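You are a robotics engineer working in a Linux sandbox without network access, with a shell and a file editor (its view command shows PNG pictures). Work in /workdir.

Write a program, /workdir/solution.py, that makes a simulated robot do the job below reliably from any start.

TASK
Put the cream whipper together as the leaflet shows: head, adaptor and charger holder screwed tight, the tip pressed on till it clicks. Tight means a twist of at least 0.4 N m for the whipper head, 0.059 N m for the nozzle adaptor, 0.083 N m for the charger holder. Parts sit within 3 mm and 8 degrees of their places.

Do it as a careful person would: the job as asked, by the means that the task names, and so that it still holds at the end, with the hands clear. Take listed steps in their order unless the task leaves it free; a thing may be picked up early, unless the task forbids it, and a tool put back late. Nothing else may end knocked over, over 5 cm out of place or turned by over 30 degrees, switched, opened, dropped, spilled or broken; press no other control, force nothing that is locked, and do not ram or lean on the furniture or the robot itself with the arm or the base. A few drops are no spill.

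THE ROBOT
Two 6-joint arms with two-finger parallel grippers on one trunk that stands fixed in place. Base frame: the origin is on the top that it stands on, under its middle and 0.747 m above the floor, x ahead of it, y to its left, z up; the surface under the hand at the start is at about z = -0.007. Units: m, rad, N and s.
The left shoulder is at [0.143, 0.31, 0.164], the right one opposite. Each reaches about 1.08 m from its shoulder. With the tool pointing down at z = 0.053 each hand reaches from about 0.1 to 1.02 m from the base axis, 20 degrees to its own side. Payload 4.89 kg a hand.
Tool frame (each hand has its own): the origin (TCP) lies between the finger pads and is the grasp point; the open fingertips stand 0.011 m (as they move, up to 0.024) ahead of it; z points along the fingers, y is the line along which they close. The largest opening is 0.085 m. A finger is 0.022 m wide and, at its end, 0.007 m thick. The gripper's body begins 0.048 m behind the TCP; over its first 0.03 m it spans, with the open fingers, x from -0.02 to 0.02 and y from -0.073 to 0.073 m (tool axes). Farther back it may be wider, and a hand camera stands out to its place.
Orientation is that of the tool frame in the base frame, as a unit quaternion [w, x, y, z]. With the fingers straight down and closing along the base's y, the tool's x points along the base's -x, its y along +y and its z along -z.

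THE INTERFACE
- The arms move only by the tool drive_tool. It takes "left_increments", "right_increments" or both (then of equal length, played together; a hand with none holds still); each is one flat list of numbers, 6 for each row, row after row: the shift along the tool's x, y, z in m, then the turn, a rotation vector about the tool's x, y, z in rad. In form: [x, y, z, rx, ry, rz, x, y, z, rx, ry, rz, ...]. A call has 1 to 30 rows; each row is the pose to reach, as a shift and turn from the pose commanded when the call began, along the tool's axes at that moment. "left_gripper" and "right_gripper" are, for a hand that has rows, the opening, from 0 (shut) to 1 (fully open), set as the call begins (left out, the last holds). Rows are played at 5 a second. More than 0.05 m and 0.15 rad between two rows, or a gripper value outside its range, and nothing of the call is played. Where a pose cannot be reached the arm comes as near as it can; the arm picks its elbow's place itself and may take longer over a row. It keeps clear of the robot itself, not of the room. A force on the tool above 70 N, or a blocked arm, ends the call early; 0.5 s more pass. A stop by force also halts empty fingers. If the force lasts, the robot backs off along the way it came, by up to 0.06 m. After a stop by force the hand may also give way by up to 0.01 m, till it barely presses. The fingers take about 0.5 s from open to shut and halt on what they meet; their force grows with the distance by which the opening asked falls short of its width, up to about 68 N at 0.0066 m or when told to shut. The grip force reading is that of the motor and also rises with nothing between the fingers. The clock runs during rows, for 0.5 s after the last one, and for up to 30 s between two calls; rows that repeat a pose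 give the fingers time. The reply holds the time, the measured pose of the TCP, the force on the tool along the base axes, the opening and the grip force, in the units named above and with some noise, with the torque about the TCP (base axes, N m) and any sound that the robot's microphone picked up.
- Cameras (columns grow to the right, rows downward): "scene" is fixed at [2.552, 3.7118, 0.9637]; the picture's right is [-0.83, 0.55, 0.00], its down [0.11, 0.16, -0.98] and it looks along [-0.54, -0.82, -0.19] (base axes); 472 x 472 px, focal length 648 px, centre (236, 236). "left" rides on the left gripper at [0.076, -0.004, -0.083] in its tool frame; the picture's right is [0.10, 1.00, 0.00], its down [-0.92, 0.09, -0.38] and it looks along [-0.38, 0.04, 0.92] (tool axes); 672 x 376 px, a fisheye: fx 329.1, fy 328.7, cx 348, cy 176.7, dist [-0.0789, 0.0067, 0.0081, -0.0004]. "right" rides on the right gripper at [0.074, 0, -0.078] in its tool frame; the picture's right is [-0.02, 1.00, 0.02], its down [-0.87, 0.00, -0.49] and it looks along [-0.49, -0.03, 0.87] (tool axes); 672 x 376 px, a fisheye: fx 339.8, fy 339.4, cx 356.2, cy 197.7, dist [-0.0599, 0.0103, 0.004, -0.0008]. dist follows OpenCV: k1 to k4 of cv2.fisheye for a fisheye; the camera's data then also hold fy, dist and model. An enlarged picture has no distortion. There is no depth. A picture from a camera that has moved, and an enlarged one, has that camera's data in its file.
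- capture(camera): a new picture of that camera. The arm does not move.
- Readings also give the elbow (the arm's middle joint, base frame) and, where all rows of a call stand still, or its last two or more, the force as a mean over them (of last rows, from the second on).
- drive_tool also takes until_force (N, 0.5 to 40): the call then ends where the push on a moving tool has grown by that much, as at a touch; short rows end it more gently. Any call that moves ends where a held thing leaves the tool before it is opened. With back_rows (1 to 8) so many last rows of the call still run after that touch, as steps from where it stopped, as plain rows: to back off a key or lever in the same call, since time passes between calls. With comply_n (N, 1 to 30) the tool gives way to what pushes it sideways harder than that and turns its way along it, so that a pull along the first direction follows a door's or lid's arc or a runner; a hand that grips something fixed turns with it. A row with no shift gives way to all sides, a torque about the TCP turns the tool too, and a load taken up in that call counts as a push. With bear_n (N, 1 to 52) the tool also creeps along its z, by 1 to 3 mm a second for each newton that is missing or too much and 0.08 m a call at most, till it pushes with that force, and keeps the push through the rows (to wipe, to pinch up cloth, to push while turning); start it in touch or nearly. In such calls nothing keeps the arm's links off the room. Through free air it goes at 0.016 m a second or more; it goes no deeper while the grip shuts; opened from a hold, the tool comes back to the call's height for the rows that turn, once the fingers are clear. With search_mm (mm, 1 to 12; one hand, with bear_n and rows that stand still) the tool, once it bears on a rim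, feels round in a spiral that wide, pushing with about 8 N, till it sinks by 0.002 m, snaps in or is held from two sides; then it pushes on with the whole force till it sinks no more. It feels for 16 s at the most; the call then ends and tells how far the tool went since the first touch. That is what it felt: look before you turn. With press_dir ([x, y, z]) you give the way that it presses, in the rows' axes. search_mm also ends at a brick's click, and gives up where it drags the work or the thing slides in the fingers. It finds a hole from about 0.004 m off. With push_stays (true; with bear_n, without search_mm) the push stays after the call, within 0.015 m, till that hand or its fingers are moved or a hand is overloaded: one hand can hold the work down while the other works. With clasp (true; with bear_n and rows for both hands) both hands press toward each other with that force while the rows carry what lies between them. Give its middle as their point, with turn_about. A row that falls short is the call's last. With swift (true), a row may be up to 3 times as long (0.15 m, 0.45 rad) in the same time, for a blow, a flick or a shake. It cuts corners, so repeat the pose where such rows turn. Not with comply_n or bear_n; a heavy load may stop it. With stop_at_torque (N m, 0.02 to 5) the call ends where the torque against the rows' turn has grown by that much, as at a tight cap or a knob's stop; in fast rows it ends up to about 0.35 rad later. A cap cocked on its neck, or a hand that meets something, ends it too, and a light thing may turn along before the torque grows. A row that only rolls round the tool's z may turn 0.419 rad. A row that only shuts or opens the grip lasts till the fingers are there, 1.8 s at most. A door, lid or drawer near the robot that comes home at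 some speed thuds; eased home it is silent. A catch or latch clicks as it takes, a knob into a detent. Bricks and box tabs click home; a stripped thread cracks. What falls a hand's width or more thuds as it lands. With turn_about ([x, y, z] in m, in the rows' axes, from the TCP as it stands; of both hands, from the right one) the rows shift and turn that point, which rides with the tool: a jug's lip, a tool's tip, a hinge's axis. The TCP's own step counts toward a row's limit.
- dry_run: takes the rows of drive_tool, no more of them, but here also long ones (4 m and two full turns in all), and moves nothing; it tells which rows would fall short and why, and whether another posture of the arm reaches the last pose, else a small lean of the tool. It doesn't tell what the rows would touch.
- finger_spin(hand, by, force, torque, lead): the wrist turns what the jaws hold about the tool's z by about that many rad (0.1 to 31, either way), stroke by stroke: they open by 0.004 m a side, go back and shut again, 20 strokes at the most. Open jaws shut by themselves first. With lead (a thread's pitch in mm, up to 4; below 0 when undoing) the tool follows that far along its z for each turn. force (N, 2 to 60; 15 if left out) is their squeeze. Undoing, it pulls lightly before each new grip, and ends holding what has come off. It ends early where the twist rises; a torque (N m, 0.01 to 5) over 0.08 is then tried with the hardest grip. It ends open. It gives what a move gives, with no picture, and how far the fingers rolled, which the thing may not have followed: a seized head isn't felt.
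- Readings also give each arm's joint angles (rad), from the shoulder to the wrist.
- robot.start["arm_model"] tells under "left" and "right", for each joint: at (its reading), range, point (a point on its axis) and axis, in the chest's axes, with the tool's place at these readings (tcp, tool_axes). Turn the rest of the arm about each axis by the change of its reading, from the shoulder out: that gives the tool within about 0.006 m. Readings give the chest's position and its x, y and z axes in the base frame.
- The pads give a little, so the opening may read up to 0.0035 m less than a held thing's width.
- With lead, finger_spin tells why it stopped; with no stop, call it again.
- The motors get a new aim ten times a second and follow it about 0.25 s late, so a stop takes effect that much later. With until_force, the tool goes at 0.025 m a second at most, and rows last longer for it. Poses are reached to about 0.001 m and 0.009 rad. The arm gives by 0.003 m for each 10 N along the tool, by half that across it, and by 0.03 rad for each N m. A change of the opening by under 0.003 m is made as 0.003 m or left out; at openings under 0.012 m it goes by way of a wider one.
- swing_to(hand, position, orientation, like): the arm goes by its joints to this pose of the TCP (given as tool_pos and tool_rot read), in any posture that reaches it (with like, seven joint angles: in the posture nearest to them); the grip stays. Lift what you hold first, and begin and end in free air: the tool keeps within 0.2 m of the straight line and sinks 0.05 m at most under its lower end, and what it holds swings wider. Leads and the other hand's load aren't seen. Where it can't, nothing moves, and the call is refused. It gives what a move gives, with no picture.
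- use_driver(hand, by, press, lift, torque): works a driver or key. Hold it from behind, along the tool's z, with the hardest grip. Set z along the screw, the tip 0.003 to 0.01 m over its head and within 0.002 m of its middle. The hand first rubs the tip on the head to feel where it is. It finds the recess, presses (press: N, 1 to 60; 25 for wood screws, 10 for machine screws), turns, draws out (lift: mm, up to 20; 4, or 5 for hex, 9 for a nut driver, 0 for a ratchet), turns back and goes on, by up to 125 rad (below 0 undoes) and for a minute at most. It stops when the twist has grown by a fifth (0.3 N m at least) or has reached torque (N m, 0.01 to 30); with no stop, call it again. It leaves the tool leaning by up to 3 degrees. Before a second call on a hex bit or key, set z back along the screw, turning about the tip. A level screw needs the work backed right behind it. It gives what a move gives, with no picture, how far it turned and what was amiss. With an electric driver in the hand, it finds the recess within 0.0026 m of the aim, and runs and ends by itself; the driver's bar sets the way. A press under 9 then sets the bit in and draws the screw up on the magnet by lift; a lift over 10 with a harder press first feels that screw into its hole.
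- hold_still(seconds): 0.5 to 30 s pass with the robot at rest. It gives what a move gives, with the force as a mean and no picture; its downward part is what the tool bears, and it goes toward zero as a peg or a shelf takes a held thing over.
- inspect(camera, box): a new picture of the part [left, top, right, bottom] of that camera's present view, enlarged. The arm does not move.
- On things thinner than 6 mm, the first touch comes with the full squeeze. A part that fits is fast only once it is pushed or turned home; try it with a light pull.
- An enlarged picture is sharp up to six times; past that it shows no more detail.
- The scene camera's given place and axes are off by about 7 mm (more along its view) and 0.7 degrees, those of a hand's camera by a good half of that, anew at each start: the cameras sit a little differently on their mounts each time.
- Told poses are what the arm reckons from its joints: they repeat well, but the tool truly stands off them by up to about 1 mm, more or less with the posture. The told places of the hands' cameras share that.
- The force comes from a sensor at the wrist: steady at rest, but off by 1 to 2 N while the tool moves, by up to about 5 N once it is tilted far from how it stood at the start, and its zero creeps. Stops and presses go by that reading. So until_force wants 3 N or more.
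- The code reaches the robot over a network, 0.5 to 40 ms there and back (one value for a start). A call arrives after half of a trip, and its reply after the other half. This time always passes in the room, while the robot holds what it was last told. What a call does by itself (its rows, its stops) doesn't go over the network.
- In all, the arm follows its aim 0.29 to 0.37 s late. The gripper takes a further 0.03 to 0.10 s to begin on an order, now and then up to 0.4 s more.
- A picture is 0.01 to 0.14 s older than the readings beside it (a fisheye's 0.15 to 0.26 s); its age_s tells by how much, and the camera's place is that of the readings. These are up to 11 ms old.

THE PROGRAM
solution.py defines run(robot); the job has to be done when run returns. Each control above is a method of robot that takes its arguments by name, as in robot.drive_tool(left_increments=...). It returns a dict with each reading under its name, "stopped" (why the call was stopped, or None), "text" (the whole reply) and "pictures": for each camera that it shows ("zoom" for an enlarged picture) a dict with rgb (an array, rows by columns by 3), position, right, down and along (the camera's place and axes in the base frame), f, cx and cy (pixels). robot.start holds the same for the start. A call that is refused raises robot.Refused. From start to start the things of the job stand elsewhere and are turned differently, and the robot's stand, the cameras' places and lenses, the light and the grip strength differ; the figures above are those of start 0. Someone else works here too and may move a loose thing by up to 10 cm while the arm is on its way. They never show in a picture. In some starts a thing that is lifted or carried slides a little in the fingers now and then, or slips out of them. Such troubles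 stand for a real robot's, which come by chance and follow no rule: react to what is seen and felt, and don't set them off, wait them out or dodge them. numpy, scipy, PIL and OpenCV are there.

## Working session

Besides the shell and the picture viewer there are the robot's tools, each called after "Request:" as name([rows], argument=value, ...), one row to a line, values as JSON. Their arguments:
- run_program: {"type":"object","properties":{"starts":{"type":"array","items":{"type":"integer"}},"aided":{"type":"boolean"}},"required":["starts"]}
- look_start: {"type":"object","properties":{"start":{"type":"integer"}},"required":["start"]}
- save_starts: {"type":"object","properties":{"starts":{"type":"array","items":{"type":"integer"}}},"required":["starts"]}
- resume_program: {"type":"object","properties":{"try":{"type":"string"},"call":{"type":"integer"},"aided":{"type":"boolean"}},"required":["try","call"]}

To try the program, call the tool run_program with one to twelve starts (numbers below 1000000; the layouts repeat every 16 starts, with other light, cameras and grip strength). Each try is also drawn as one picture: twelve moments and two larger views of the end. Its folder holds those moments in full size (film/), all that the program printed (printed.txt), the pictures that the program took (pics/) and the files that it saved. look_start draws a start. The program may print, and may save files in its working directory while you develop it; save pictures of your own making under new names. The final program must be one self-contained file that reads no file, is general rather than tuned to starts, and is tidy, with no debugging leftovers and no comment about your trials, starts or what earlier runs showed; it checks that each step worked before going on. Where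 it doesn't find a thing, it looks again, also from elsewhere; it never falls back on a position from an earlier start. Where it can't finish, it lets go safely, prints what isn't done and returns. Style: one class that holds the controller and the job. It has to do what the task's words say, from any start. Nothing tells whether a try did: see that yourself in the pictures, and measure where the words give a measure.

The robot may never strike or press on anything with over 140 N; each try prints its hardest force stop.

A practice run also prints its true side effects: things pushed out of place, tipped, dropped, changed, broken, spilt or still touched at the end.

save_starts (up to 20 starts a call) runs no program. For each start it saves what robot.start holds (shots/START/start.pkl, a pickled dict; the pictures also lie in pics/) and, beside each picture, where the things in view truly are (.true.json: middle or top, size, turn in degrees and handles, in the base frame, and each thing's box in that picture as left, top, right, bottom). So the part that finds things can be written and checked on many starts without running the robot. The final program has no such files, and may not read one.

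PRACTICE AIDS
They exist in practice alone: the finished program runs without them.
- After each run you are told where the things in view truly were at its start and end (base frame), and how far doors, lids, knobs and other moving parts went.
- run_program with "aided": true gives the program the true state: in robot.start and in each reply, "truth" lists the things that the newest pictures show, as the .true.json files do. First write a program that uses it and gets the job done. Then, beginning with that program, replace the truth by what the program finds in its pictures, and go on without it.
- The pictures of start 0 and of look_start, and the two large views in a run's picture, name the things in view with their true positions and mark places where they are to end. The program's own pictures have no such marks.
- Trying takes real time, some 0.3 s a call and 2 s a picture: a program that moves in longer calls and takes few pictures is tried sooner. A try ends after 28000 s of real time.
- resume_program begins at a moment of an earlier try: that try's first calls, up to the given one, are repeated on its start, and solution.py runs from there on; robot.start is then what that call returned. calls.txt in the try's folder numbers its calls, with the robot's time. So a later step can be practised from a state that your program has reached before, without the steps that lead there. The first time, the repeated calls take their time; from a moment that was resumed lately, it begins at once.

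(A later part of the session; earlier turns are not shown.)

```bash
cd /workdir; cat src/00_head.py src/10_robot.py
```

```text
"""Puts a cream whipper together with two arms: one steadies the bottle, the other fits the parts."""
import contextlib
import functools
import itertools
from types import SimpleNamespace

import cv2
import numpy as np
from scipy import ndimage
from scipy.sparse.csgraph import dijkstra
from scipy.spatial.distance import cdist
from scipy.spatial.transform import Rotation

MM = 0.001
UP = np.array([0.0, 0.0, 1.0])
HANDS = ("left", "right")
OTHER = {"left": "right", "right": "left"}

# The right arm; the left one is its mirror image.
MIRROR = {"left": np.array([1.0, -1.0, 1.0]), "right": np.ones(3)}
SHOULDER = np.array([0.06, -0.42, 0.164])
UPPER_ARM, FOREARM, WRIST_SIDE, WRIST_LINK, HAND_LENGTH = 0.425, 0.392, 0.134, 0.1, 0.2423
THICKEST = 0.062
JOINT_LOW = np.array([-1.6, -1.5, 0.25, -1.05, 0.3, -2.98])
JOINT_HIGH = np.array([2.3, 1.85, 2.78, 4.65, 2.84, 2.98])
JOINT_WEIGHT = np.array([1, 1, 1, 0.5, 0.5, 0.3])
OPEN = 0.085
JAW_PLAY = 0.012
TIP_GIVE = 0.7 * MM
STAND_OFF = 0.055
RIM_HEIGHT = 0.1
HOLD_HEIGHT, HOLD_SHORT = 0.072, 0.012
MIDDLE = np.array([0.35, 0.0, 0.0])
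LOOKOUT = np.array([0.24, -0.15, 0.38])
SPACING = 0.035
PICTURE = np.array([672, 376])
ATTEMPTS = 16
STROKES, BOUTS = 70, 5

# The cells of the maps that are made of the table.
CELL = 0.004
MAP = np.dstack(np.meshgrid(np.arange(-0.5, 0.9, CELL), np.arange(-0.84, 0.84, CELL), [0.0], indexing="ij"))

# Half sections of the round things, upright as they go on the whipper: (radius, height) in mm.
# All sizes share one scale, which is measured.
PROFILES = {
    "bottle": [(0, 0), (28.5, 0), (28.5, 95), (27.6, 101), (22, 107.5), (22, 122), (19.2, 122), (19.2, 20), (0, 20)],
    "gasket": [(14.03, 0), (17.6, 0), (18.3, 6.5), (22, 6.5), (22, 9.4), (14.03, 9.4)],
    "head": [(23, 0), (27.1, 0), (27.1, 23.5), (24.9, 26.5), (0, 26.5), (0, 18), (23, 18)],
    "piston": [(0, 0), (2.9, 0), (3.65, 0.9), (3.65, 10), (5.72, 10), (5.72, 20.7), (4.9, 21.7), (1.85, 21.7),
               (1.85, 19), (0, 19)],
    "adaptor": [(6.9, 0), (8.7, 0), (9.5, 0.9), (9.5, 28.1), (8.7, 29), (4.05, 29), (4.05, 37.2), (3.3, 38), (2, 38),
                (2, 26), (6.9, 26)],
    "charger": [(0, 0), (3.3, 0), (3.95, 0.7), (3.95, 11.3), (6.7, 15), (8.45, 20), (8.45, 51.5), (7.3, 56.2),
                (4, 59.9), (0, 61)],
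    "holder": [(9.8, 0), (12.3, 0), (12.3, 28.5), (12, 30), (12, 64), (11.1, 68.7), (10.65, 69.3), (6.8, 72), (0, 72),
               (0, 66), (9.6, 62)],
    "tip": [(5.2, 0), (7.55, 0), (7.55, 13.3), (6.8, 17), (8, 24.7), (7.65, 31), (5.2, 39.6), (3.6, 39.6), (4.2, 1.2)],
    "valve port": [(0, 26), (6.2, 26), (6.2, 37), (5.67, 39.65), (4.8, 39.65), (4.1, 38), (4.1, 28), (0, 28)],
    "gas port": [(0, 26), (9, 26), (9, 35), (8.3, 37.8), (5.9, 37.8), (4.4, 35.8), (4.4, 27), (0, 27)],
    "lever": [(0, 0), (3.8, 0), (3.8, 15.5), (0, 15.5)],
}
PARTS = ("bottle", "gasket", "head", "piston", "adaptor", "charger", "holder", "tip")
PORTS = {"valve port": -16.05, "gas port": 15.05}
LEVER = np.array([(0, 13, 28.5), (0, 28, 29.5), (0, 40.5, 21), (0, 47.3, 5.3)])

# How much of a part's outline must be found for it to count as seen, and by what factor for that to be sure.
LEAST_FIT = dict.fromkeys(PARTS, 0.125) | {"bottle": 0.17, "gasket": 0.2, "head": 0.14}
SURE = 1.7

# Heights on a part in mm: the lowest that the fingertips may come, and the band that the pads can hold.
GRIPS = {"bottle": (77, 70, 96), "gasket": (4.3, 3, 9.4), "head": (6, 0, 23.5), "piston": (13, 10, 20.7),
         "adaptor": (13, 1, 28), "charger": (34, 20, 51.5), "holder": (44, 30, 64), "tip": (17, 20, 33)}

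# What a part goes on, and in mm from that: its axis' offset, and the heights of its foot where it
# can first touch, where it rests by itself, and where it is home.
SEATS = {"gasket": ("bottle", 0, 122, 120, 115.5), "head": ("bottle", 0, 125, 119, 110.4),
         "piston": ("head", -16.05, 39.7, 29.6, 29.6), "adaptor": ("head", -16.05, 51.3, 32.5, 26),
         "charger": ("head", 15.05, 37.8, 25.6, 25.6), "holder": ("head", 15.05, 86.6, 34, 26.2),
         "tip": ("head", -16.05, 64, 60, 55)}

# Of the parts that are screwed on, the thread's pitch in mm and the twist in N m that counts as tight.
PITCHES = {"head": 2.45, "adaptor": 2.0, "holder": 2.0}
TWISTS = {"head": 0.4, "adaptor": 0.059, "holder": 0.083}

# The forces in N with which the other parts are pushed home, one after the other.
PUSHES = {"gasket": (32, 50), "piston": (32, 50), "charger": (10,), "tip": (32, 50, 52)}

# How far from upright, in degrees, a part may be put down on the table, the best first.
TILTS = dict.fromkeys(PARTS, (0, 90)) | {"gasket": (0, 30, 60, 75, 85), "head": (0, 20, 40, 90)}


def unit(v):
    return np.asarray(v, float) / np.linalg.norm(v, axis=-1, keepdims=True)


def heading(angle):
    return np.stack([np.cos(angle), np.sin(angle), np.zeros_like(angle, dtype=float)], -1)


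def pose(position, z=UP, x=(1.0, 0.0, 0.0)):
    """Frames at a position with the given z axis and an x axis as near to x as can be."""
    position, z, x = np.broadcast_arrays(np.asarray(position, float), unit(z), np.asarray(x, float))
    y = unit(np.cross(z, x))
    frames = np.zeros(z.shape[:-1] + (4, 4))
    frames[..., :3, :] = np.stack([np.cross(y, z), y, z, position], -1)
    frames[..., 3, 3] = 1
    return frames


def motion(shift=(0, 0, 0), turn=(0, 0, 0)):
    frame = np.eye(4)
    frame[:3, :3] = Rotation.from_rotvec(turn).as_matrix()
    frame[:3, 3] = shift
    return frame


def step_between(a, b):
    """The shift and turn that lead from frame a to frame b, along the axes of a."""
    change = np.linalg.inv(a) @ b
    return np.concatenate([change[..., :3, 3], Rotation.from_matrix(change[..., :3, :3]).as_rotvec()], -1)


def shifted(frame, shift):
    frame = frame.copy()
    frame[..., :3, 3] += shift
    return frame


def placed(frame, points):
    return np.asarray(points, float) @ frame[:3, :3].T + frame[:3, 3]


def seen_from(frame, points):
    return (np.asarray(points, float) - frame[:3, 3]) @ frame[:3, :3]


def grid(*axes):
    return np.stack(np.meshgrid(*axes, indexing="ij"), -1).reshape(-1, len(axes)).astype(float)


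def plan_distance(points, a, b):
    """Seen from above, how far points are from each of the lines from a to b."""
    offsets, spans = (points - a[:, None])[..., :2], (b - a)[:, None, :2]
    part = np.clip(np.sum(offsets * spans, 2) / (np.sum(spans * spans, 2) + 1e-12), 0, 1)
    return np.linalg.norm(offsets - part[..., None] * spans, axis=2)


def from_shoulder(hand, points):
    """Seen from above, how far points are from an arm's shoulder."""
    return np.linalg.norm((points - SHOULDER * MIRROR[hand])[..., :2], axis=-1)


def beads(a, b, radius):
    """Balls (x, y, z, radius) that fill a rod from a to b."""
    count = int(np.linalg.norm(np.subtract(b, a)) / radius * 1.5) + 2
    return np.column_stack([np.linspace(a, b, count), np.full(count, radius)])


MAST = np.vstack([beads((0, 0, 0), (0, 0, 0.03), 0.057), beads((0, 0, 0.08), (-0.09, 0, 0.1), 0.048),
                  beads((-0.04, 0, 0.1), (-0.13, 0, 0.85), 0.042)])


class WhipperAssembler:
    """The controller and the job."""

    def __init__(self, robot):
        self.robot = robot
        self.reading = dict(robot.start)
        self.held = {hand: None for hand in HANDS}
        self.worker = self.helper = self.hold = self.site = None
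        self.parts, self.last_seen = {}, {}
        self.fitted = {"bottle": np.eye(4)}
        self.random = np.random.default_rng(0)
        self.variety = 0.0
        self.clicked = False
        self.scale = 1.05
        self.table = -0.005
        self.edge_distance = np.zeros(MAP.shape[:2])
        self.walls = []
        self.leaflet = np.zeros((0, 4))
        self.clutter = np.zeros((0, 4))
        self.lens, self.told_mount, self.mount, self.table_tone = {}, {}, {}, {}
        self.sections = {name: self.section(profile) for name, profile in PROFILES.items()}
        for hand in HANDS:
            picture = robot.start["pictures"].get(hand) or self.call("capture", camera=hand)["pictures"][hand]
            self.lens[hand] = {key: picture[key] for key in ("f", "fy", "cx", "cy", "dist") if key in picture}
            camera = pose(picture["position"], picture["along"], picture["right"])
            self.told_mount[hand] = self.mount[hand] = np.linalg.inv(self.tool(hand)) @ camera

    # ------------------------------------------------------------------ readings and plain moves

    def call(self, control, **arguments):
        reply = getattr(self.robot, control)(**arguments)
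        self.reading.update(reply)
        self.clicked |= "snap" in reply["text"] or "click" in reply["text"]
        return reply

    def tool(self, hand):
        turn = Rotation.from_quat(np.roll(self.reading[hand + "_tool_rot"], -1))
        return motion(self.reading[hand + "_tool_pos"], turn.as_rotvec())

    def joints(self, hand):
        return np.delete(self.reading[hand + "_joint angles"], 2)

    def width(self, hand):
        return self.reading[hand + "_grip_width"]

    def twist(self, hand):
        return self.reading[hand + "_ft_torque"][2]

    @staticmethod
    def roll_left(hand, q):
        """How far a wrist can still turn clockwise."""
        return JOINT_HIGH[5] - q[..., 5] * MIRROR[hand][1]

    def drive(self, hand, rows, opening=None, **options):
        options[hand + "_increments"] = np.round(rows, 6).ravel().tolist()
        if opening is not None:
            options[hand + "_gripper"] = float(np.clip(opening / OPEN, 0, 1))
        return self.call("drive_tool", **options)

    def set_jaws(self, hand, opening):
        self.drive(hand, np.zeros((1, 6)), opening)

    def rest(self):
        self.call("hold_still", seconds=0.5)

    def slide(self, hand, goal, speed=0.1, **options):
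        """Moves the tool along a straight line."""
        step = step_between(self.tool(hand), goal)
        count = max(np.linalg.norm(step[:3]) * 5 / speed, np.linalg.norm(step[3:]) / 0.13)
        count = int(np.clip(np.ceil(count), 1, 30))
        return self.drive(hand, np.outer(np.arange(1, count + 1) / count, step), **options)

    def lower(self, hand, distance, speed=0.1, **options):
        return self.slide(hand, shifted(self.tool(hand), -UP * distance), speed, **options)

    def withdraw(self, hand, shift):
        """Moves an empty hand away and tells whether it got there; a call ends where the fingers part from a thing."""
        goal = shifted(self.tool(hand), shift)
        if self.slide(hand, goal)["stopped"]:
            self.slide(hand, goal)
        return np.linalg.norm((goal - self.tool(hand))[:3, 3]) < 5 * MM

    def touch(self, hand, distance, speed=0.012):
        """Lowers the tool until it meets something; tells whether it did."""
        return bool(self.lower(hand, distance, speed, until_force=4)["stopped"])

    def press(self, hand, force, rows=8, **options):
        """Bears straight down."""
        way = (-UP @ self.tool(hand)[:3, :3]).tolist()
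        return self.drive(hand, np.zeros((rows, 6)), bear_n=force, press_dir=way, **options)

    def align(self, hand, goal, tolerance=0.35 * MM):
        """Moves along a straight line and takes out what the arm leaves over sideways."""
        if self.slide(hand, goal)["stopped"] or np.linalg.norm((goal - self.tool(hand))[:3, 3]) > 3 * MM:
            raise RuntimeError(f"the {hand} hand did not get there")
        for _ in range(6):
            tool = self.tool(hand)
            miss = (goal - tool)[:3, 3] * [1, 1, 0]
            if np.linalg.norm(miss) < tolerance:
                break
            self.drive(hand, [np.r_[0.7 * miss @ tool[:3, :3], 0, 0, 0]] * 2)
            tolerance += 0.04 * MM

    def turn(self, hand, centre, angle, sink=0.0, **options):
        """Turns the tool clockwise about the vertical through a point."""
        tool = self.tool(hand)
        down, count = -UP @ tool[:3, :3], int(np.ceil(abs(angle) / 0.1))
        rows = np.outer(np.arange(1, count + 1) / count, np.r_[down * sink, down * angle])
        return self.drive(hand, rows, turn_about=seen_from(tool, centre).tolist(), **options)

    def roll(self, hand, angle, opening=None):
        """Turns the wrist clockwise."""
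        count = int(np.ceil(abs(angle) / 0.4))
        return self.drive(hand, np.outer(np.arange(1, count + 1) / count, (0, 0, 0, 0, 0, angle)), opening)

    def follow(self, hand, route):
        """Plays a finely sampled route of joint angles as rows."""
        frames = self.skeleton(hand, route)[0]
        steps = step_between(frames[:-1], frames[1:])
        effort = np.max([np.linalg.norm(steps[:, :3], axis=1) / 0.04, np.linalg.norm(steps[:, 3:], axis=1) / 0.11,
                         np.abs(np.diff(route, axis=0)).max(1) / 0.15], axis=0)
        effort = np.concatenate([[0], np.cumsum(effort + 1e-9)])
        marks = np.linspace(0, effort[-1], int(np.ceil(effort[-1])) + 1)[1:]
        route = np.column_stack([np.interp(marks, effort, q) for q in route.T])
        route[:, 4] = np.copysign(np.maximum(np.abs(route[:, 4]), 0.025), route[:, 4])
        frames = self.skeleton(hand, route)[0]
        for first in range(0, len(frames), 18):
            chunk = frames[first:first + 18]
            reply = self.drive(hand, step_between(self.tool(hand), chunk))
            if reply["stopped"] or np.linalg.norm(self.tool(hand)[:3, 3] - chunk[-1, :3, 3]) > 0.008:
                raise RuntimeError(f"the {hand} arm did not get through")
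        if np.abs(self.joints(hand) - route[-1]).max() > 0.2:
            raise RuntimeError(f"the {hand} arm took another posture")

    # ------------------------------------------------------------------ the arms' geometry

    @staticmethod
    def skeleton(hand, q):
        """Tool frames and links (start, end, radius that the arms keep clear) for rows of joint angles."""
        q = np.atleast_2d(q)
        ahead, side = heading(q[:, 0]), heading(q[:, 0] + np.pi / 2)

        def leaning(angle):
            return np.sin(angle)[:, None] * ahead + np.cos(angle)[:, None] * UP

        pitch = q[:, 1] + q[:, 2] - q[:, 3]
        shoulder = np.tile(SHOULDER, (len(q), 1))
        elbow = shoulder + UPPER_ARM * leaning(q[:, 1])
        wrist = elbow + FOREARM * leaning(q[:, 1] + q[:, 2])
        link = leaning(pitch + np.pi / 2)
        knuckle = wrist + WRIST_SIDE * side
        centre = knuckle + WRIST_LINK * link
        z = np.sin(q[:, 4:5]) * leaning(pitch + np.pi) + np.cos(q[:, 4:5]) * side
        x = -link * np.cos(q[:, 5:]) - np.cross(z, link) * np.sin(q[:, 5:])
        links = [(shoulder - 0.13 * UP, shoulder, 0.1),
                 (shoulder + 0.04 * side, shoulder + 0.15 * side, 0.088),
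                 (shoulder + 0.15 * side, elbow + 0.15 * side, 0.076),
                 (elbow + 0.02 * side, elbow + 0.16 * side, 0.095),
                 (elbow + 0.007 * side, wrist + 0.007 * side, 0.058),
                 (wrist - 0.005 * side, wrist + 0.08 * side, 0.064),
                 (knuckle - 0.022 * link, centre, 0.042),
< truncated lines 325-338 >
...IST_SIDE / radius)
            ahead, side = heading(base), heading(base + np.pi / 2)
            pitch = np.arctan2(-flip * np.sum(z * ahead, 1), -flip * z[:, 2])
            link = np.cos(pitch)[:, None] * ahead - np.sin(pitch)[:, None] * UP
            wrist = centre - WRIST_LINK * link
            out, up = np.sum(wrist * ahead, 1), wrist[:, 2]
            elbow = np.arccos((out ** 2 + up ** 2 - UPPER_ARM ** 2 - FOREARM ** 2) / (2 * UPPER_ARM * FOREARM))
            lift = np.arctan2(out, up) - np.arctan2(FOREARM * np.sin(elbow), UPPER_ARM + FOREARM * np.cos(elbow))
            roll = np.arctan2(-np.sum(x * np.cross(z, link), 1), -np.sum(x * link, 1))
            q = np.column_stack([base, lift, elbow, lift + elbow - pitch, np.arccos(np.sum(z * side, 1)), roll])
            q[~(np.all((q >= JOINT_LOW) & (q <= JOINT_HIGH), 1) & (radius > 0.17))] = np.nan
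        q[:, 4] *= flip
        return q

    @staticmethod
    def fingertip(opening):
        """How far the fingertips stand ahead of the tool's origin."""
        return np.sqrt(0.0572 ** 2 - (opening / 2 - 0.0055) ** 2) - 0.0323

    def hand_boxes(self, hand, opening, closed=None):
        """The hand as boxes (low corner, high corner), with the fingers anywhere from opening to closed."""
        opening = min(opening, OPEN)
        closed = opening if closed is None else closed
        inner, outer = closed / 2, opening / 2
        near, far = self.fingertip(opening), self.fingertip(closed)
        finger = np.array([[(-0.011, inner, near - 0.038), (0.011, outer + 0.0075, far)],
                           [(-0.008, inner, near - 0.038), (0.008, outer + 0.014, far - 0.004)],
                           [(-0.0135, inner, near - 0.055), (0.0135, outer + 0.031, far - 0.041)],
                           [(-0.0195, inner + 0.003, near - 0.065), (0.0195, outer + 0.016, far - 0.038)]])
        twin = np.sort(finger * [1, -1, 1], axis=1)
        camera = placed(self.mount[hand], (0, 0, -0.016))
        body = [[(-0.02, -0.074, -0.1), (0.02, 0.074, -0.048)],
                [(-0.038, -0.044, -0.13), (0.038, 0.044, -0.1)],
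                [(-0.056, -0.018, -0.124), (-0.03, 0.018, -0.085)],
                [camera - 0.018, camera + 0.018]]
        return np.concatenate([finger, twin, body])

    def arm_balls(self, hand, q=None, opening=None):
        frames, links = self.skeleton(hand, self.joints(hand) if q is None else q)
        balls = [beads(a[0], b[0], radius + 0.008) for a, b, radius in links]
        for low, high in self.hand_boxes(hand, self.width(hand) if opening is None else opening):
            radius = min(0.012, np.min(high - low) / 2)
            axes = [np.linspace(a + radius, b - radius, int((b - a) / 0.02) + 1) for a, b in zip(low, high)]
            points = placed(frames[0], grid(*axes))
            balls.append(np.column_stack([points, np.full(len(points), radius + 0.004)]))
        return np.vstack(balls)

    def profile(self, name):
        return np.array(PROFILES[name]) * MM * self.scale

    def radius(self, name):
        return self.profile(name)[:, 0].max()

    def length(self, name):
        return self.profile(name)[:, 1].max()

    def middle(self, name, frame):
        return placed(frame, UP * self.length(name) / 2)

    def part_balls(self, name, frame):
        radius, length = self.radius(name), self.length(name)
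        if radius < 0.018:
            balls = beads(UP * radius * 0.5, UP * (length - radius * 0.6), radius * 1.05)
        else:
            small = min(length / 2, 0.01)
            heights = np.linspace(small, length - small, int(length / 0.012) + 1)
            radii = np.where(heights > 0.108 * self.scale, self.radius("gasket"), radius) - small
            ring = heading(np.arange(14) * np.pi / 7)
            balls = np.array([(*(r * way + h * UP), small * 1.1) for r, h in zip(radii, heights) for way in ring])
        if name == "head":
            extras = [beads(a, b, 5) for a, b in zip(LEVER, LEVER[1:])]
            extras += [(PORTS["valve port"], 0, 33, 7), (PORTS["gas port"], 0, 30, 9.5)]
            balls = np.vstack([balls, np.vstack(extras) * MM * self.scale])
        return np.column_stack([placed(frame, balls[:, :3]), balls[:, 3]])

    def surroundings(self, without=()):
        """Balls that fill all that stands on the table, but for the robot and the named parts."""
        carried = [grip.name for grip in self.held.values() if grip and grip.carried]
        balls = [self.leaflet, self.clutter]
        balls += [self.part_balls(name, frame) for name, frame in self.parts.items()
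                  if name not in without and name not in carried]
        return np.vstack(balls)

    def obstacles(self, hand, without=()):
        return np.vstack([self.surroundings(without), self.arm_balls(OTHER[hand])])

    def floor(self, points):
        """The height of the table, or of an arm's foot plate, under points."""
        ahead, aside = points[..., 0] - SHOULDER[0], np.abs(points[..., 1]) + SHOULDER[1]
        return self.table + 0.012 * (np.maximum(np.abs(ahead), np.abs(aside)) < 0.093)

    def clearance(self, hand, q, balls, opening=None, closed=None, load=None, table_slack=0.0):
        """The room that is left round an arm for each row of joint angles, up to 0.05 m; below 0 it touches."""
        q = np.atleast_2d(q)
        result = np.full(len(q), -1.0)
        valid = ~np.isnan(q[:, 0])
        if not valid.any():
            return result
        frames, links = self.skeleton(hand, q[valid])
        boxes = self.hand_boxes(hand, self.width(hand) if opening is None else opening, closed)
        balls = np.vstack([MAST, balls])
        centres, radii = balls[:, :3], balls[:, 3]
        squares = np.sum(centres ** 2, 1)

        def to_base(points):
            return np.einsum("nij,kj->nki", frames[:, :3, :3], points) + frames[:, None, :3, 3]

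        def squared_distance(a):
            return np.maximum(squares - 2 * a @ centres.T + np.sum(a * a, 1)[:, None], 0)

        corners = np.vstack([grid(*box.T) for box in boxes])
        slack, corners = table_slack * (corners[:, 2] > 0), to_base(corners)
        gaps = [np.full(len(frames), 0.05), (corners[..., 2] - self.floor(corners) + slack).min(1)]
        gaps += [distance - (corners @ normal).max(1) for normal, distance in self.walls]
        for a, b, radius in links[1:]:
            span = np.linalg.norm(b[0] - a[0])
            along = (b - a) @ centres.T / span - np.sum(a * (b - a), 1)[:, None] / span
            nearest = np.clip(along, 0, span)
            distance = np.sqrt(np.maximum(squared_distance(a) - nearest * (2 * along - nearest), 0))
            distance[:, :len(MAST)] += max(radius - THICKEST, 0)
            gaps.append((distance - radii).min(1) - radius - 0.006)
            gaps.append(np.minimum(a[:, 2], b[:, 2]) - radius - self.table - 0.015)
            gaps += [d - np.maximum(a @ normal, b @ normal) - min(radius, THICKEST) for normal, d in self.walls]
        outer = np.concatenate([corners] + [np.stack([a, (a + b) / 2, b], 1) for a, b, _ in links[5:]], 1)
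        padding = np.r_[np.full(corners.shape[1], 0.004), np.full(9, 0.045)]
        for index, (a, b, radius) in enumerate(links[:5]):
            count = corners.shape[1] if index == 4 else len(padding)
            offset, span = outer[:, :count] - a[:, None], (b - a)[:, None]
            part = np.clip(np.sum(offset * span, 2) / np.sum(span * span, 2), 0, 1)
            gaps.append((np.linalg.norm(offset - part[..., None] * span, axis=2) - padding[:count]).min(1) - radius)
        gap = np.min(gaps, 0)
        rows, near = np.nonzero(squared_distance(to_base([(0.02, 0, -0.06)])[:, 0]) < (radii + 0.15) ** 2)
        local = np.einsum("nji,nj->ni", frames[rows, :3, :3], centres[near] - frames[rows, :3, 3])
        for low, high in boxes:
            np.minimum.at(gap, rows, np.linalg.norm(local - np.clip(local, low, high), axis=1) - radii[near])
        if load is not None:
            for point, radius in zip(to_base(load[:, :3]).transpose(1, 0, 2), load[:, 3]):
                gap = np.minimum(gap, (np.sqrt(squared_distance(point)) - radii).min(1) - radius)
                gap = np.minimum(gap, point[:, 2] - radius - self.floor(point) + table_slack)
        result[valid] = gap
        return result

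    def load(self, hand):
        grip = self.held[hand]
        return self.part_balls(grip.name, grip.frame) if grip else None

    # ------------------------------------------------------------------ routes

    @staticmethod
    def joint_line(a, b):
        return np.linspace(a, b, int(np.max(np.abs(b - a) * JOINT_WEIGHT) / 0.025) + 2)

    def straight_line(self, hand, q, shift):
        steps = np.linspace(0, 1, int(np.linalg.norm(shift) / 0.012) + 2)[1:, None] * shift
        frames = shifted(np.tile(self.skeleton(hand, q)[0], (len(steps), 1, 1)), steps)
        return np.vstack([q, self.solve(hand, frames, np.sign(q[4]))])

    @staticmethod
    def trackable(q):
        """Whether the arm keeps to a route of joint angles when it is given the tool's poses."""
        lift, elbow, wrist, bend = q.T[1:5]
        out = UPPER_ARM * np.sin(lift) + FOREARM * np.sin(lift + elbow) + WRIST_LINK * np.cos(lift + elbow - wrist)
        change = np.abs(q[-1] - q[0])
        return out.min() >= min(0.11, out[0]) and (np.abs(bend).min() > 0.15 or change[4] > 0.4 * change.max())

    def waypoints(self, a, b, count):
        """Postures scattered round the way from a to b, some near it and some far off."""
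        spread = np.linspace(0.3, 2, count)[:, None] * [0.5, 0.4, 0.5, 0.3, 0.4, 0.6]
        offsets = self.random.normal(size=(count, 6)) * spread
        offsets[:, 3] += offsets[:, 1] + offsets[:, 2]
        q = a + (b - a) * np.clip(self.random.uniform(-0.3, 1.3, (count, 6)), 0, 1) + offsets
        unflipped = np.where(np.arange(6) == 4, np.abs(q), q)
        return q[np.all((unflipped > JOINT_LOW) & (unflipped < JOINT_HIGH), 1)]

    def shortest_way(self, starts, goals, between, passable):
        """The indices of a start and a goal, and the shortest passable route from one to the other; or None."""
        nodes = np.vstack([starts, goals, between])
        costs = np.linalg.norm((nodes[:, None] - nodes) * JOINT_WEIGHT, axis=2) + 0.2
        first, ends = np.arange(len(starts)), np.arange(len(goals)) + len(starts)
        costs[first] += costs[0, first, None]
        costs[:, ends] += costs[ends[0], ends]
        for _ in range(600):
            totals, previous, _ = dijkstra(costs, indices=first, min_only=True, return_predecessors=True)
            path = [ends[np.argmin(totals[ends])]]
            if np.isinf(totals[path[0]]):
                break
            while previous[path[0]] >= 0:
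                path.insert(0, previous[path[0]])
            lines = {(a, b): self.joint_line(nodes[a], nodes[b]) for a, b in zip(path, path[1:])}
            blocked = [edge for edge, line in lines.items() if not passable(line)]
            if not blocked:
                return path[0], path[-1] - len(starts), np.vstack(list(lines.values()))
            costs[tuple(np.transpose(blocked))] = np.inf
        return None

    def plan(self, hand, start, goal, balls, low=False):
        """A free route between two postures: up, across and down; None if there is none."""
        load = self.load(hand)
        heights = self.skeleton(hand, [start, goal])[0][:, 2, 3]
        room = self.clearance(hand, [start, goal], balls, load=load)
        if room[1] < 0:
            return None

        def legs(end):
            lowest = heights.min() if low else max(heights.min(), self.table + 0.17)
            found = {}
            for rise in lowest - heights[end] + np.array([0, 0.05, 0.1, 0.16, 0.24, 0.34]):
                line = self.straight_line(hand, (start, goal)[end], UP * max(rise, 0))
                free = self.clearance(hand, line, balls, load=load) >= min(room[end], wanted / 2) - MM
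                count = max(np.argmin(np.append(free, False)), 1)
                found.setdefault(count, line[:count])
            return list(found.values())

        def passable(line):
            if not self.trackable(line):
                return False
            if self.clearance(hand, line[::5], balls, load=load).min() < min(room[0], 0) - MM:
                return False
            gap = self.clearance(hand, line, balls, load=load)
            ramp = np.arange(len(gap)) * 0.0005 - 0.002
            return np.all(gap >= np.minimum(wanted, np.minimum(gap[0] + ramp, gap[-1] + ramp[::-1])))

        stages = [(0.04, 30)] * (self.variety > 0) + [(0.02, 0)] + [(0.008, 0)] * low + [(0.02, 150), (0.008, 300)]
        for wanted, count in stages:
            ups, downs = legs(0), legs(1)
            between = self.waypoints(ups[-1][-1], downs[-1][-1], count)
            between = between[self.clearance(hand, between, balls, load=load) > wanted]
            way = self.shortest_way([up[-1] for up in ups], [down[-1] for down in downs], between, passable)
            if way:
                return np.vstack([ups[way[0]], way[2], downs[way[1]][::-1]])
        return None

    def travel(self, hand, goal, low=False):
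        """Takes the arm to a tool frame or to joint angles; False if no free route leads there."""
        goal = self.solve(hand, goal)[0] if np.ndim(goal) == 2 else goal
        route = None if np.isnan(goal[0]) else self.plan(hand, self.joints(hand), goal, self.obstacles(hand), low)
        if route is not None:
            self.follow(hand, route)
        return route is not None

    def go(self, hand, goal, low=False):
        if not self.travel(hand, goal, low):
            raise RuntimeError(f"the {hand} arm found no free way")

    def parking(self, hand, point=MIDDLE):
        """A posture with the arm drawn up and turned away from a point where the other one works."""
        postures = np.array([(base, -0.2, 0.95, 0.75, np.pi / 2, 0.0) for base in np.linspace(-1.5, 1.2, 10)])
        column = beads(np.r_[point[:2], 0], np.r_[point[:2], 0.4], 0.15)
        merit = (10 * np.minimum(self.clearance(hand, postures, self.surroundings(), OPEN), 0.03)
                 + self.clearance(hand, postures, column, OPEN) - 0.02 * np.abs(postures[:, 0] + 0.3))
        return postures[np.argmax(merit)]

    def park(self, hand, point=MIDDLE):
        """Takes an idle arm out of the way, after the other one if that bars its way."""
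        posture, other = self.parking(hand, point), OTHER[hand]
        if self.held[hand] or np.abs(self.joints(hand) - posture).max() < 0.03 or self.travel(hand, posture):
            return
        if not self.held[other] and self.travel(other, self.parking(other)):
            self.travel(hand, posture)

    def standing_by(self, hand, point=MIDDLE):
        """Balls that fill an arm as it stands while the other one works at a point."""
        return self.arm_balls(hand, None if self.held[hand] else self.parking(hand, point))
```

```bash
cd /workdir; cat src/40_handle.py
```

```text
    # ------------------------------------------------------------------ choosing grips and places

    def room(self, hand, frames, balls, opening, closed=None):
        return self.clearance(hand, self.solve(hand, frames), balls, opening, closed, table_slack=0.01)

    def grips(self, name):
        """Tool frames that take a part as it lies, the kind of each grip, and how good it is."""
        frame, axis = self.parts[name], self.parts[name][:3, 2]
        lowest, first, last = np.array(GRIPS[name]) * MM * self.scale
        radius = self.radius(name)
        tip = self.fingertip(2 * radius)
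        kinds = grid(np.radians(np.arange(0, 360, 15)), np.linspace(lowest, last, 5))
        kind, roll = grid(np.arange(len(kinds)), np.radians(np.arange(0, 360, 15))).T
        kind, roll = kind.astype(int), roll[:, None]
        lean, height = kinds[kind, :1], kinds[kind, 1:]
        level = frame[:3, 0] if abs(axis[2]) > 0.7 else unit(np.cross(axis, UP))
        across = np.cos(roll) * level + np.sin(roll) * np.cross(axis, level)
        inward = np.cross(axis, across)
        along = np.sin(lean) * inward - np.cos(lean) * axis
        front = frame[:3, 3] + height * axis + 9 * MM * np.sin(lean) * inward
        keep = (along[:, 2] < -0.33) & (np.abs(across[:, 2]) < (0.72 if name == "head" else 0.3))
        if name == "head":
            keep &= np.abs(across @ frame[:3, 1]) < 0.75
        tools, kind = pose(front - tip * along, along, np.cross(across, along))[keep], kind[keep]
        corners = grid([-0.011, 0.011], [-radius - 0.016, radius + 0.016], [tip])
        bottom = (tools[:, 2, :3] @ corners.T).min(1) + tools[:, 2, 3]
        tools = shifted(tools, UP * np.maximum(self.lowest_point(name, frame) + 1.5 * MM - bottom, 0)[:, None])

        def in_tools(points):
            return np.einsum("nji,nkj->nki", tools[:, :3, :3], points - tools[:, None, :3, 3])

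        line = in_tools(placed(frame, np.linspace(first, last, 30)[:, None] * UP))
        depth = tip - line[..., 2] - 6 * MM * np.abs(tools[:, 2, 1:2])
        on_pad = (np.abs(line[..., 0]) < 0.011) & (depth > MM) & (depth < 0.037)
        contact = on_pad.mean(1) * (last - first)
        balls = self.part_balls(name, frame)
        local = in_tools(balls[:, :3])
        on_palm = np.any((np.abs(local[..., 0]) < 0.02 + balls[:, 3]) & (local[..., 2] - balls[:, 3] < -0.046), 1)
        merit = (np.minimum(contact / min(last - first, 0.018), 1) - 0.5 * (1 + tools[:, 2, 2])
                 - np.abs(tools[:, 2, 1]) + 0.3 * np.minimum(tools[:, :3, 0] @ axis, 0))
        if name == "head":
            merit -= 0.3 * np.abs(tools[:, :3, 1] @ frame[:3, 1])
        keep = (contact > min(5 * MM, 0.4 * (last - first))) & ~on_palm
        return tools[keep], kind[keep], merit[keep]

    def end_grips(self, name):
        """As grips, but with the fingers on the two ends of a lying part: for where there is no room beside it."""
        frame, axis = self.parts[name], self.parts[name][:3, 2]
        kinds = grid(np.radians(np.arange(-45, 46, 15)), [0, -7 * MM, 7 * MM])
        kind, sign = grid(np.arange(len(kinds)), (1, -1)).T
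        lean, offset = kinds[kind.astype(int)].T
        side = unit(np.cross(axis, UP))
        along = np.outer(np.sin(lean), side) - np.outer(np.cos(lean), np.cross(side, axis))
        front = self.middle(name, frame) + np.outer(offset, side)
        front[:, 2] = self.lowest_point(name, frame) + 2 * MM + 0.011 * np.abs(np.sin(lean)) + 0.03 * abs(axis[2])
        tools = pose(front - self.fingertip(self.length(name)) * along, along, np.cross(np.outer(sign, axis), along))
        return tools, kind, -2 - np.abs(lean) - 60 * np.abs(offset)

    def lengthwise(self, name, tool):
        return abs(tool[:3, 1] @ self.parts[name][:3, 2]) > 0.7

    def span(self, name, tool):
        """How wide a part is between the fingers."""
        return self.length(name) if self.lengthwise(name, tool) else 2 * self.radius(name)

    def lowest_point(self, name, frame):
        heights = []
        for solid, local in self.solids(name):
            axis, foot = frame[:3, :3] @ local[:3, 2], placed(frame, local[:3, 3] * MM * self.scale)
            heights.append(foot[2] + np.min(self.profile(solid) @ [-np.hypot(*axis[:2]), axis[2]]))
        return min(heights)

    def free_grips(self, hand, name, balls, by_ends=False):
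        """Of each kind of grip the best one for which there is room, best first: (score, kind, tool frame)."""
        tools, kinds, merit = self.end_grips(name) if by_ends else self.grips(name)
        width = self.length(name) if by_ends else 2 * self.radius(name)
        room = np.minimum(self.room(hand, tools, balls, width + JAW_PLAY, width),
                          self.room(hand, shifted(tools, UP * self.hover(name)), balls, width + 2 * JAW_PLAY))
        roll = np.abs(np.nan_to_num(self.solve(hand, tools)[:, 5]))
        score = merit + np.minimum(room, 0.01) * 100 - 0.05 * roll + self.random.normal(size=len(tools)) * self.variety
        best = {}
        for i in np.argsort(-score):
            if room[i] > 0.001:
                best.setdefault(kinds[i], (score[i], kinds[i], tools[i]))
        return list(best.values())

    @staticmethod
    def hover(name):
        """How far above its grip the hand waits to look at a part."""
        return 0.07 if name in ("bottle", "head") else 0.05

    def seat(self, name, stage):
        """Where a part's foot is when it can first touch (stage 0), rests by itself (1) or is home (2)."""
        base, offset, *heights = SEATS[name]
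        frame = self.parts[base] if base in self.fitted else pose(self.seat(base, 2))
        return placed(frame, np.array([offset, 0, heights[stage]]) * MM * self.scale)

    def on_seat(self, name):
        frame = self.parts[name]
        miss = frame[:3, 3] - self.seat(name, 1)
        upright, aside, above = (0.87, 6, 11) if name == "gasket" else (0.985, 3, 8)
        return frame[2, 2] > upright and np.hypot(*miss[:2]) < aside * MM and -15 * MM < miss[2] < above * MM

    def choose_place(self, hand, name, grip, q, other_arm, least_room):
        """The best frame in which a hand, coming from q, holds a part on its seat: (score, frame)."""
        balls = np.vstack([self.surroundings([name]), other_arm])
        at_seat = np.vstack([self.surroundings([name, "bottle", "gasket"]), other_arm])
        places = pose(self.seat(name, 1), UP, heading(np.radians(np.arange(0, 360, 10)))) @ np.linalg.inv(grip)
        lowest = shifted(places, UP * 4 * MM * (name == "piston"))
        lift, width = self.seat(name, 0) - self.seat(name, 1) + UP * 0.02, 2 * self.radius(name)
        room = np.minimum(self.room(hand, lowest, at_seat, width + JAW_PLAY, width),
                          self.room(hand, shifted(places, lift), balls, width + JAW_PLAY))
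        apart = self.room(hand, places, other_arm, width + JAW_PLAY)
        there = self.solve(hand, places)
        effort = np.abs(there - q).max(1) + np.abs(there[:, 4] - np.pi / 2)
        if name == "head":
            effort += 4 * np.maximum(3 - self.roll_left(hand, there), 0)
        score = 100 * np.minimum(room - 0.01, 0) + 50 * np.minimum(apart - 0.035, 0) - 0.08 * effort
        score = np.where(room > least_room, score, -np.inf)
        return score.max(), places[np.argmax(score)]

    def choose_pick(self, hand, name, other_arm):
        """The best grip with which a hand can take a part straight to its seat, or None."""
        best, chosen = -np.inf, None
        for score, kind, pick in self.free_grips(hand, name, np.vstack([self.surroundings([name]), other_arm])):
            if score > best + 0.1 and (kind == 0 or name not in ("gasket", "head")):
                grip = np.linalg.inv(pick) @ self.parts[name]
                score += self.choose_place(hand, name, grip, self.solve(hand, pick), other_arm, 1.5 * MM)[0]
                if score > best:
                    best, chosen = score, pick
        return chosen

    def free_spots(self, balls, stagger=(0, 0)):
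        """Points on the table, and how much room there is round each."""
        spots = grid(np.arange(0.1, 0.7, SPACING), np.arange(-0.56, 0.57, SPACING), [self.table])
        spots[:, :2] += np.multiply(stagger, SPACING)
        balls = np.vstack([MAST, balls])
        low = balls[balls[:, 2] < self.table + 0.3]
        room = [(np.linalg.norm(spots[:, None, :2] - low[:, :2], axis=2) - low[:, 3]).min(1),
                self.on_map(self.edge_distance, spots) - 0.04]
        return spots, np.min(room + [distance - spots @ normal for normal, distance in self.walls], 0)

    def handy_spots(self, name):
        """Roomy points on the table, near both arms, from which the working hand can take a part any way round."""
        balls = np.vstack([self.surroundings([name]), self.helping_arm()])
        spots, room = self.free_spots(balls)
        stretch = np.max([np.abs(from_shoulder(hand, spots) - 0.58) for hand in HANDS], 0)
        merit = np.minimum(room, 0.1) - 0.2 * np.maximum(stretch, 0.08)
        merit += self.random.normal(size=len(spots)) * (0.005 + 0.03 * self.variety)
        if self.hold is not None:
            for index in np.nonzero(room > 0.035)[0]:
                if self.room_to_turn(self.worker, spots[index] + UP * 0.06, 0.1, balls, 0.05) > 0.003:
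                    merit[index] += 0.15
        return spots[np.argsort(-merit)[:8]]

    def can_raise(self, name, frames):
        """Whether the working hand can lean in over the top end of a part that lies in each of the frames."""
        tools = pose(frames[:, :3, 3] + UP * 0.015, -0.8 * frames[:, :3, 2] - 0.6 * UP, (0.01, 0, 1))
        tools = shifted(tools, frames[:, :3, 2] * self.length(name))
        balls = np.vstack([self.surroundings([name]), self.helping_arm()])
        return self.room(self.worker, tools, balls, 2 * self.radius(name) + JAW_PLAY) > 0.005

    def footprint(self, name, frame):
        """The point under a part's middle at the height at which it rests."""
        return np.r_[self.middle(name, frame)[:2], self.lowest_point(name, frame)]

    def ways_down(self, name, pick):
        """The ways to turn a gripped part before it is put down: (cost, motion)."""
        if self.lengthwise(name, pick):
            return [(4, np.eye(4))]
        tilts = np.append(np.radians(TILTS[name]), np.arccos(np.clip(self.parts[name][2, 2], -1, 1)))
        upright = np.linalg.inv(self.gripped(name, pick))
        found = [(rank + 3 * (tilt > 1.5 and rank > 0), motion(turn=(0, angle, 0)) @ upright)
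                 for rank, tilt in enumerate(tilts) for angle in {tilt, -tilt}]
        return [(cost, turn) for cost, turn in found if (turn @ pick)[2, 2] < 0.01]

    def choose_stand(self, hand, name, pick, turn, spots, balls):
        """The best frame in which to put a part down at one of the spots, once it is turned: (score, frame)."""
        spot, bearing = grid(np.arange(len(spots)), np.radians(np.arange(0, 360, 20))).T
        turn = shifted(turn, -self.footprint(name, turn @ self.parts[name]))
        moves = pose(spots[spot.astype(int)], UP, heading(bearing)) @ turn
        frames, places, width = moves @ self.parts[name], moves @ pick, self.span(name, pick)
        there = self.solve(hand, places)
        room = np.minimum(self.clearance(hand, there, balls, width + JAW_PLAY, width, table_slack=0.002),
                          self.room(hand, shifted(places, UP * self.hover(name)), balls, width + JAW_PLAY))
        start = self.joints(hand) if self.held[hand] else self.solve(hand, pick)
        effort = np.abs(there - start).max(1) + np.abs(there[:, 4] - np.pi / 2)
        score = np.where(room > 0.001, 100 * np.minimum(room - 0.01, 0) - 0.08 * effort, -np.inf)
        if abs(frames[0, 2, 2]) < 0.3 and name != "gasket" and self.hold is not None:
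            score -= 1.5 * ~self.can_raise(name, frames)
        return score.max(), frames[np.argmax(score)]

    def choose_move(self, name, spots, hands):
        """The best way to put a part down at one of the spots, as near upright as can be: (hand, pick, its frame)."""
        frame = self.parts[name]
        best, chosen = -np.inf, None
        for hand in hands:
            balls = np.vstack([self.surroundings([name]), self.standing_by(OTHER[hand], frame[:3, 3])])
            grips = self.free_grips(hand, name, balls)
            if abs(frame[2, 2]) < 0.3 and name not in ("bottle", "head"):
                grips += self.free_grips(hand, name, balls, by_ends=True)
            options = [(score - cost, pick, turn) for score, _, pick in grips
                       for cost, turn in self.ways_down(name, pick)]
            for score, pick, turn in sorted(options, key=lambda option: -option[0]):
                if score < best + 0.1:
                    break
                ease, stand = self.choose_stand(hand, name, pick, turn, spots, balls)
                if score + ease > best:
                    best, chosen = score + ease, (hand, pick, stand)
        return chosen

    def choose_drag(self, name):
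        """The best way to draw a part into the open with the fingertips on its top: (hand, tool frame, shift)."""
        own, others = self.part_balls(name, self.parts[name]), self.surroundings([name])
        feet = [SHOULDER * MIRROR[hand] * [1, 1, 0] for hand in HANDS]
        others = np.vstack([others, MAST] + [beads(foot, foot + UP * 0.1, 0.12) for foot in feet])
        shifts = heading(np.arange(24) * np.pi / 12) * 0.06
        gaps = np.array([[(cdist(own[:, :3] + shift * part, others[:, :3]) - own[:, 3:] - others[:, 3]).min()
                          for part in (0.2, 0.5, 1, 1.5)] for shift in shifts])
        merit = gaps.sum(1) + 10 * np.minimum(gaps, 0).sum(1) + self.random.normal(size=24) * 0.03 * self.variety
        merit += 4 * np.minimum(self.on_map(self.edge_distance, own[0, :3] + 2 * shifts), 0.05)
        shift = shifts[np.argmax(merit)]
        crest = own[own[:, 2] + own[:, 3] > np.max(own[:, 2] + own[:, 3]) - MM]
        crest = crest[np.argsort(crest[:, :3] @ shift)[len(crest) * 2 // 3]]
        lean, bearing, roll = grid([0, 0.35, 0.7, 1.0], np.arange(12) * np.pi / 6, np.arange(12) * np.pi / 6)[132:].T
        along = heading(bearing) * np.tan(lean)[:, None] - UP
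        tools = pose(crest[:3] + UP * crest[3] - 0.05 * shift, along, heading(roll))
        slope = tools[:, 2, :2]
        corners = np.column_stack([-np.sign(slope) * (np.abs(slope) > 0.1) * [0.011, 0.007],
                                   np.full(len(tools), self.fingertip(0.0))])
        tools = shifted(tools, -np.einsum("nij,nj->ni", tools[:, :3, :3], corners))
        best, chosen = -np.inf, None
        for hand in HANDS:
            balls = np.vstack([self.surroundings([name]), self.standing_by(OTHER[hand], self.parts[name][:3, 3])])
            room = np.min([self.room(hand, shifted(tools, offset), balls, 0.0)
                           for offset in (0, shift / 2, shift, UP * 0.03, shift + UP * 0.03)], 0)
            score = np.where(room > 0, 100 * np.minimum(room, 0.008) - np.abs(slope).sum(1), -np.inf)
            score += self.random.normal(size=len(tools)) * self.variety
            if score.max() > best:
                best, chosen = score.max(), (hand, tools[np.argmax(score)], shift)
        return chosen

    def gripped(self, name, tool):
        """A part's frame, turned about its axis so that y is the line along which the fingers close."""
        frame = self.parts[name]
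        return pose(frame[:3, 3], frame[:3, 2], np.cross(tool[:3, 1], frame[:3, 2]))

    def holds(self, hand, sites, loose, stagger):
        """Postures in which an arm can steady the bottle at one of the sites: (merit, the site's index, joints)."""
        balls = np.vstack([self.surroundings(self.fitted), self.standing_by(OTHER[hand])])
        index, bearing, flip = grid(np.arange(len(sites)), np.radians(12 * (np.arange(30) + stagger)), (1, -1)).T
        index, along = index.astype(int), heading(bearing)
        frames = pose(sites[index] + UP * HOLD_HEIGHT - along * HOLD_SHORT, along, UP)
        q, before = self.solve(hand, frames, flip), self.solve(hand, shifted(frames, -along * STAND_OFF), flip)
        room = np.minimum(self.clearance(hand, q, balls, OPEN, 2 * self.radius("bottle")),
                          self.clearance(hand, before, balls, OPEN))
        index, along, q, room = (values[room > 0.006] for values in (index, along, q, room))
        limbs = [(sites[index], sites[index] - 0.3 * along)] + [link[:2] for link in self.skeleton(hand, q)[1]]
        apart = np.min([plan_distance(loose, a, b) for a, b in limbs], 0)
        merit = (50 * np.minimum(room, 0.014) + 6 * np.minimum(apart - 0.17, 0).sum(1)
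                 - np.abs(from_shoulder(OTHER[hand], sites[index]) - 0.55)
                 - 3 * np.maximum(from_shoulder(hand, sites[index]) - 0.7, 0)
                 + 0.3 * np.abs(np.sin(q[:, 4])) + self.random.normal(size=len(q)) * self.variety)
        return zip(merit, index, q)

    def room_to_turn(self, hand, point, rise, balls, opening):
        """The room that a hand has while it points down and turns round, at a point and a little way above it."""
        outward = unit((point - SHOULDER * MIRROR[hand]) * [1, 1, 0])
        points = np.array([point - 0.02 * outward, point + 0.03 * outward + rise * UP])
        q = self.solve(hand, pose(points[:, None], -UP, heading(np.radians(np.arange(0, 360, 15)))))
        q = q[~np.isnan(q[:, 0])]
        return self.clearance(hand, q, balls, opening).min() if len(q) >= 42 else -1.0

    def before_hold(self, hand, hold):
        """The posture from which a hand goes straight on to its hold on the bottle."""
        return self.straight_line(hand, hold, -self.skeleton(hand, hold)[0][0, :3, 2] * STAND_OFF)[-1]

    def choose_site(self):
        """Chooses the helping hand, where the bottle is to stand, and how it is steadied there."""
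        best = self.weigh_sites(np.zeros(3), -np.inf)
        for good_enough in np.linspace(-3, -6, 24):
            if best < good_enough:
                best = self.weigh_sites(self.random.random(3), best)
        return best > -np.inf

    def weigh_sites(self, stagger, best):
        """Tries to better a merit on a grid of sites and bearings that is staggered by parts of its steps."""
        bottle = self.parts["bottle"]
        names = [name for name in self.parts if name not in self.fitted]
        loose = np.reshape([self.middle(name, self.parts[name]) for name in names], (-1, 3))
        spots, room = self.free_spots(self.surroundings(self.fitted), stagger[:2])
        here = np.r_[bottle[:2, 3], self.table]
        sites = np.vstack([here, spots[(room > 0.06) & (len(self.fitted) == 1)]])
        moved = (np.arange(len(sites)) > 0) | (bottle[2, 2] < 0.99)
        cramped = np.maximum(0.15 - cdist(sites, np.vstack([self.leaflet, MAST])[:, :3]).min(1), 0)
        cost = 0.8 * moved + np.linalg.norm(sites - here, axis=1) + 8 * cramped
        options, out_of_reach = [], {}
        for hand in HANDS:
            out_of_reach[hand] = sum(not self.free_grips(OTHER[hand], name, self.surroundings([name]))
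                                     for name in names)
            options += [(merit - cost[index] - out_of_reach[hand], hand, index, q)
                        for merit, index, q in self.holds(hand, sites, loose, stagger[2])]
        weighed = []
        for merit, hand, index, q in sorted(options, key=lambda option: -option[0]):
            if merit <= best or len(weighed) >= 12:
                break
            if any(hand == earlier and np.abs(q - other).max() < 0.3 for earlier, other in weighed):
                continue
            arm = self.arm_balls(hand, q, 2 * self.radius("bottle"))
            top = sites[index] + UP * 0.138 * self.scale
            if (self.room_to_turn(OTHER[hand], top, 0.15, self.surroundings(self.fitted), OPEN) < 0.01
                    or self.room_to_turn(OTHER[hand], top + UP * 0.015, 0.135, arm, 0.075) < 0.002):
                continue
            weighed.append((hand, q))
            if moved[index] and not self.choose_move("bottle", sites[[index]], HANDS):
                continue
            self.note("bottle", pose(sites[index]) if moved[index] else bottle)
            merit += out_of_reach[hand] - sum(self.choose_pick(OTHER[hand], name, arm) is None for name in names)
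            balls = np.vstack([self.surroundings(), self.standing_by(OTHER[hand])])
            self.note("bottle", bottle)
            if merit > best and self.plan(hand, self.parking(hand), self.before_hold(hand, q), balls) is not None:
                best, self.helper, self.worker, self.site, self.hold = merit, hand, OTHER[hand], sites[index], q
        return best
```

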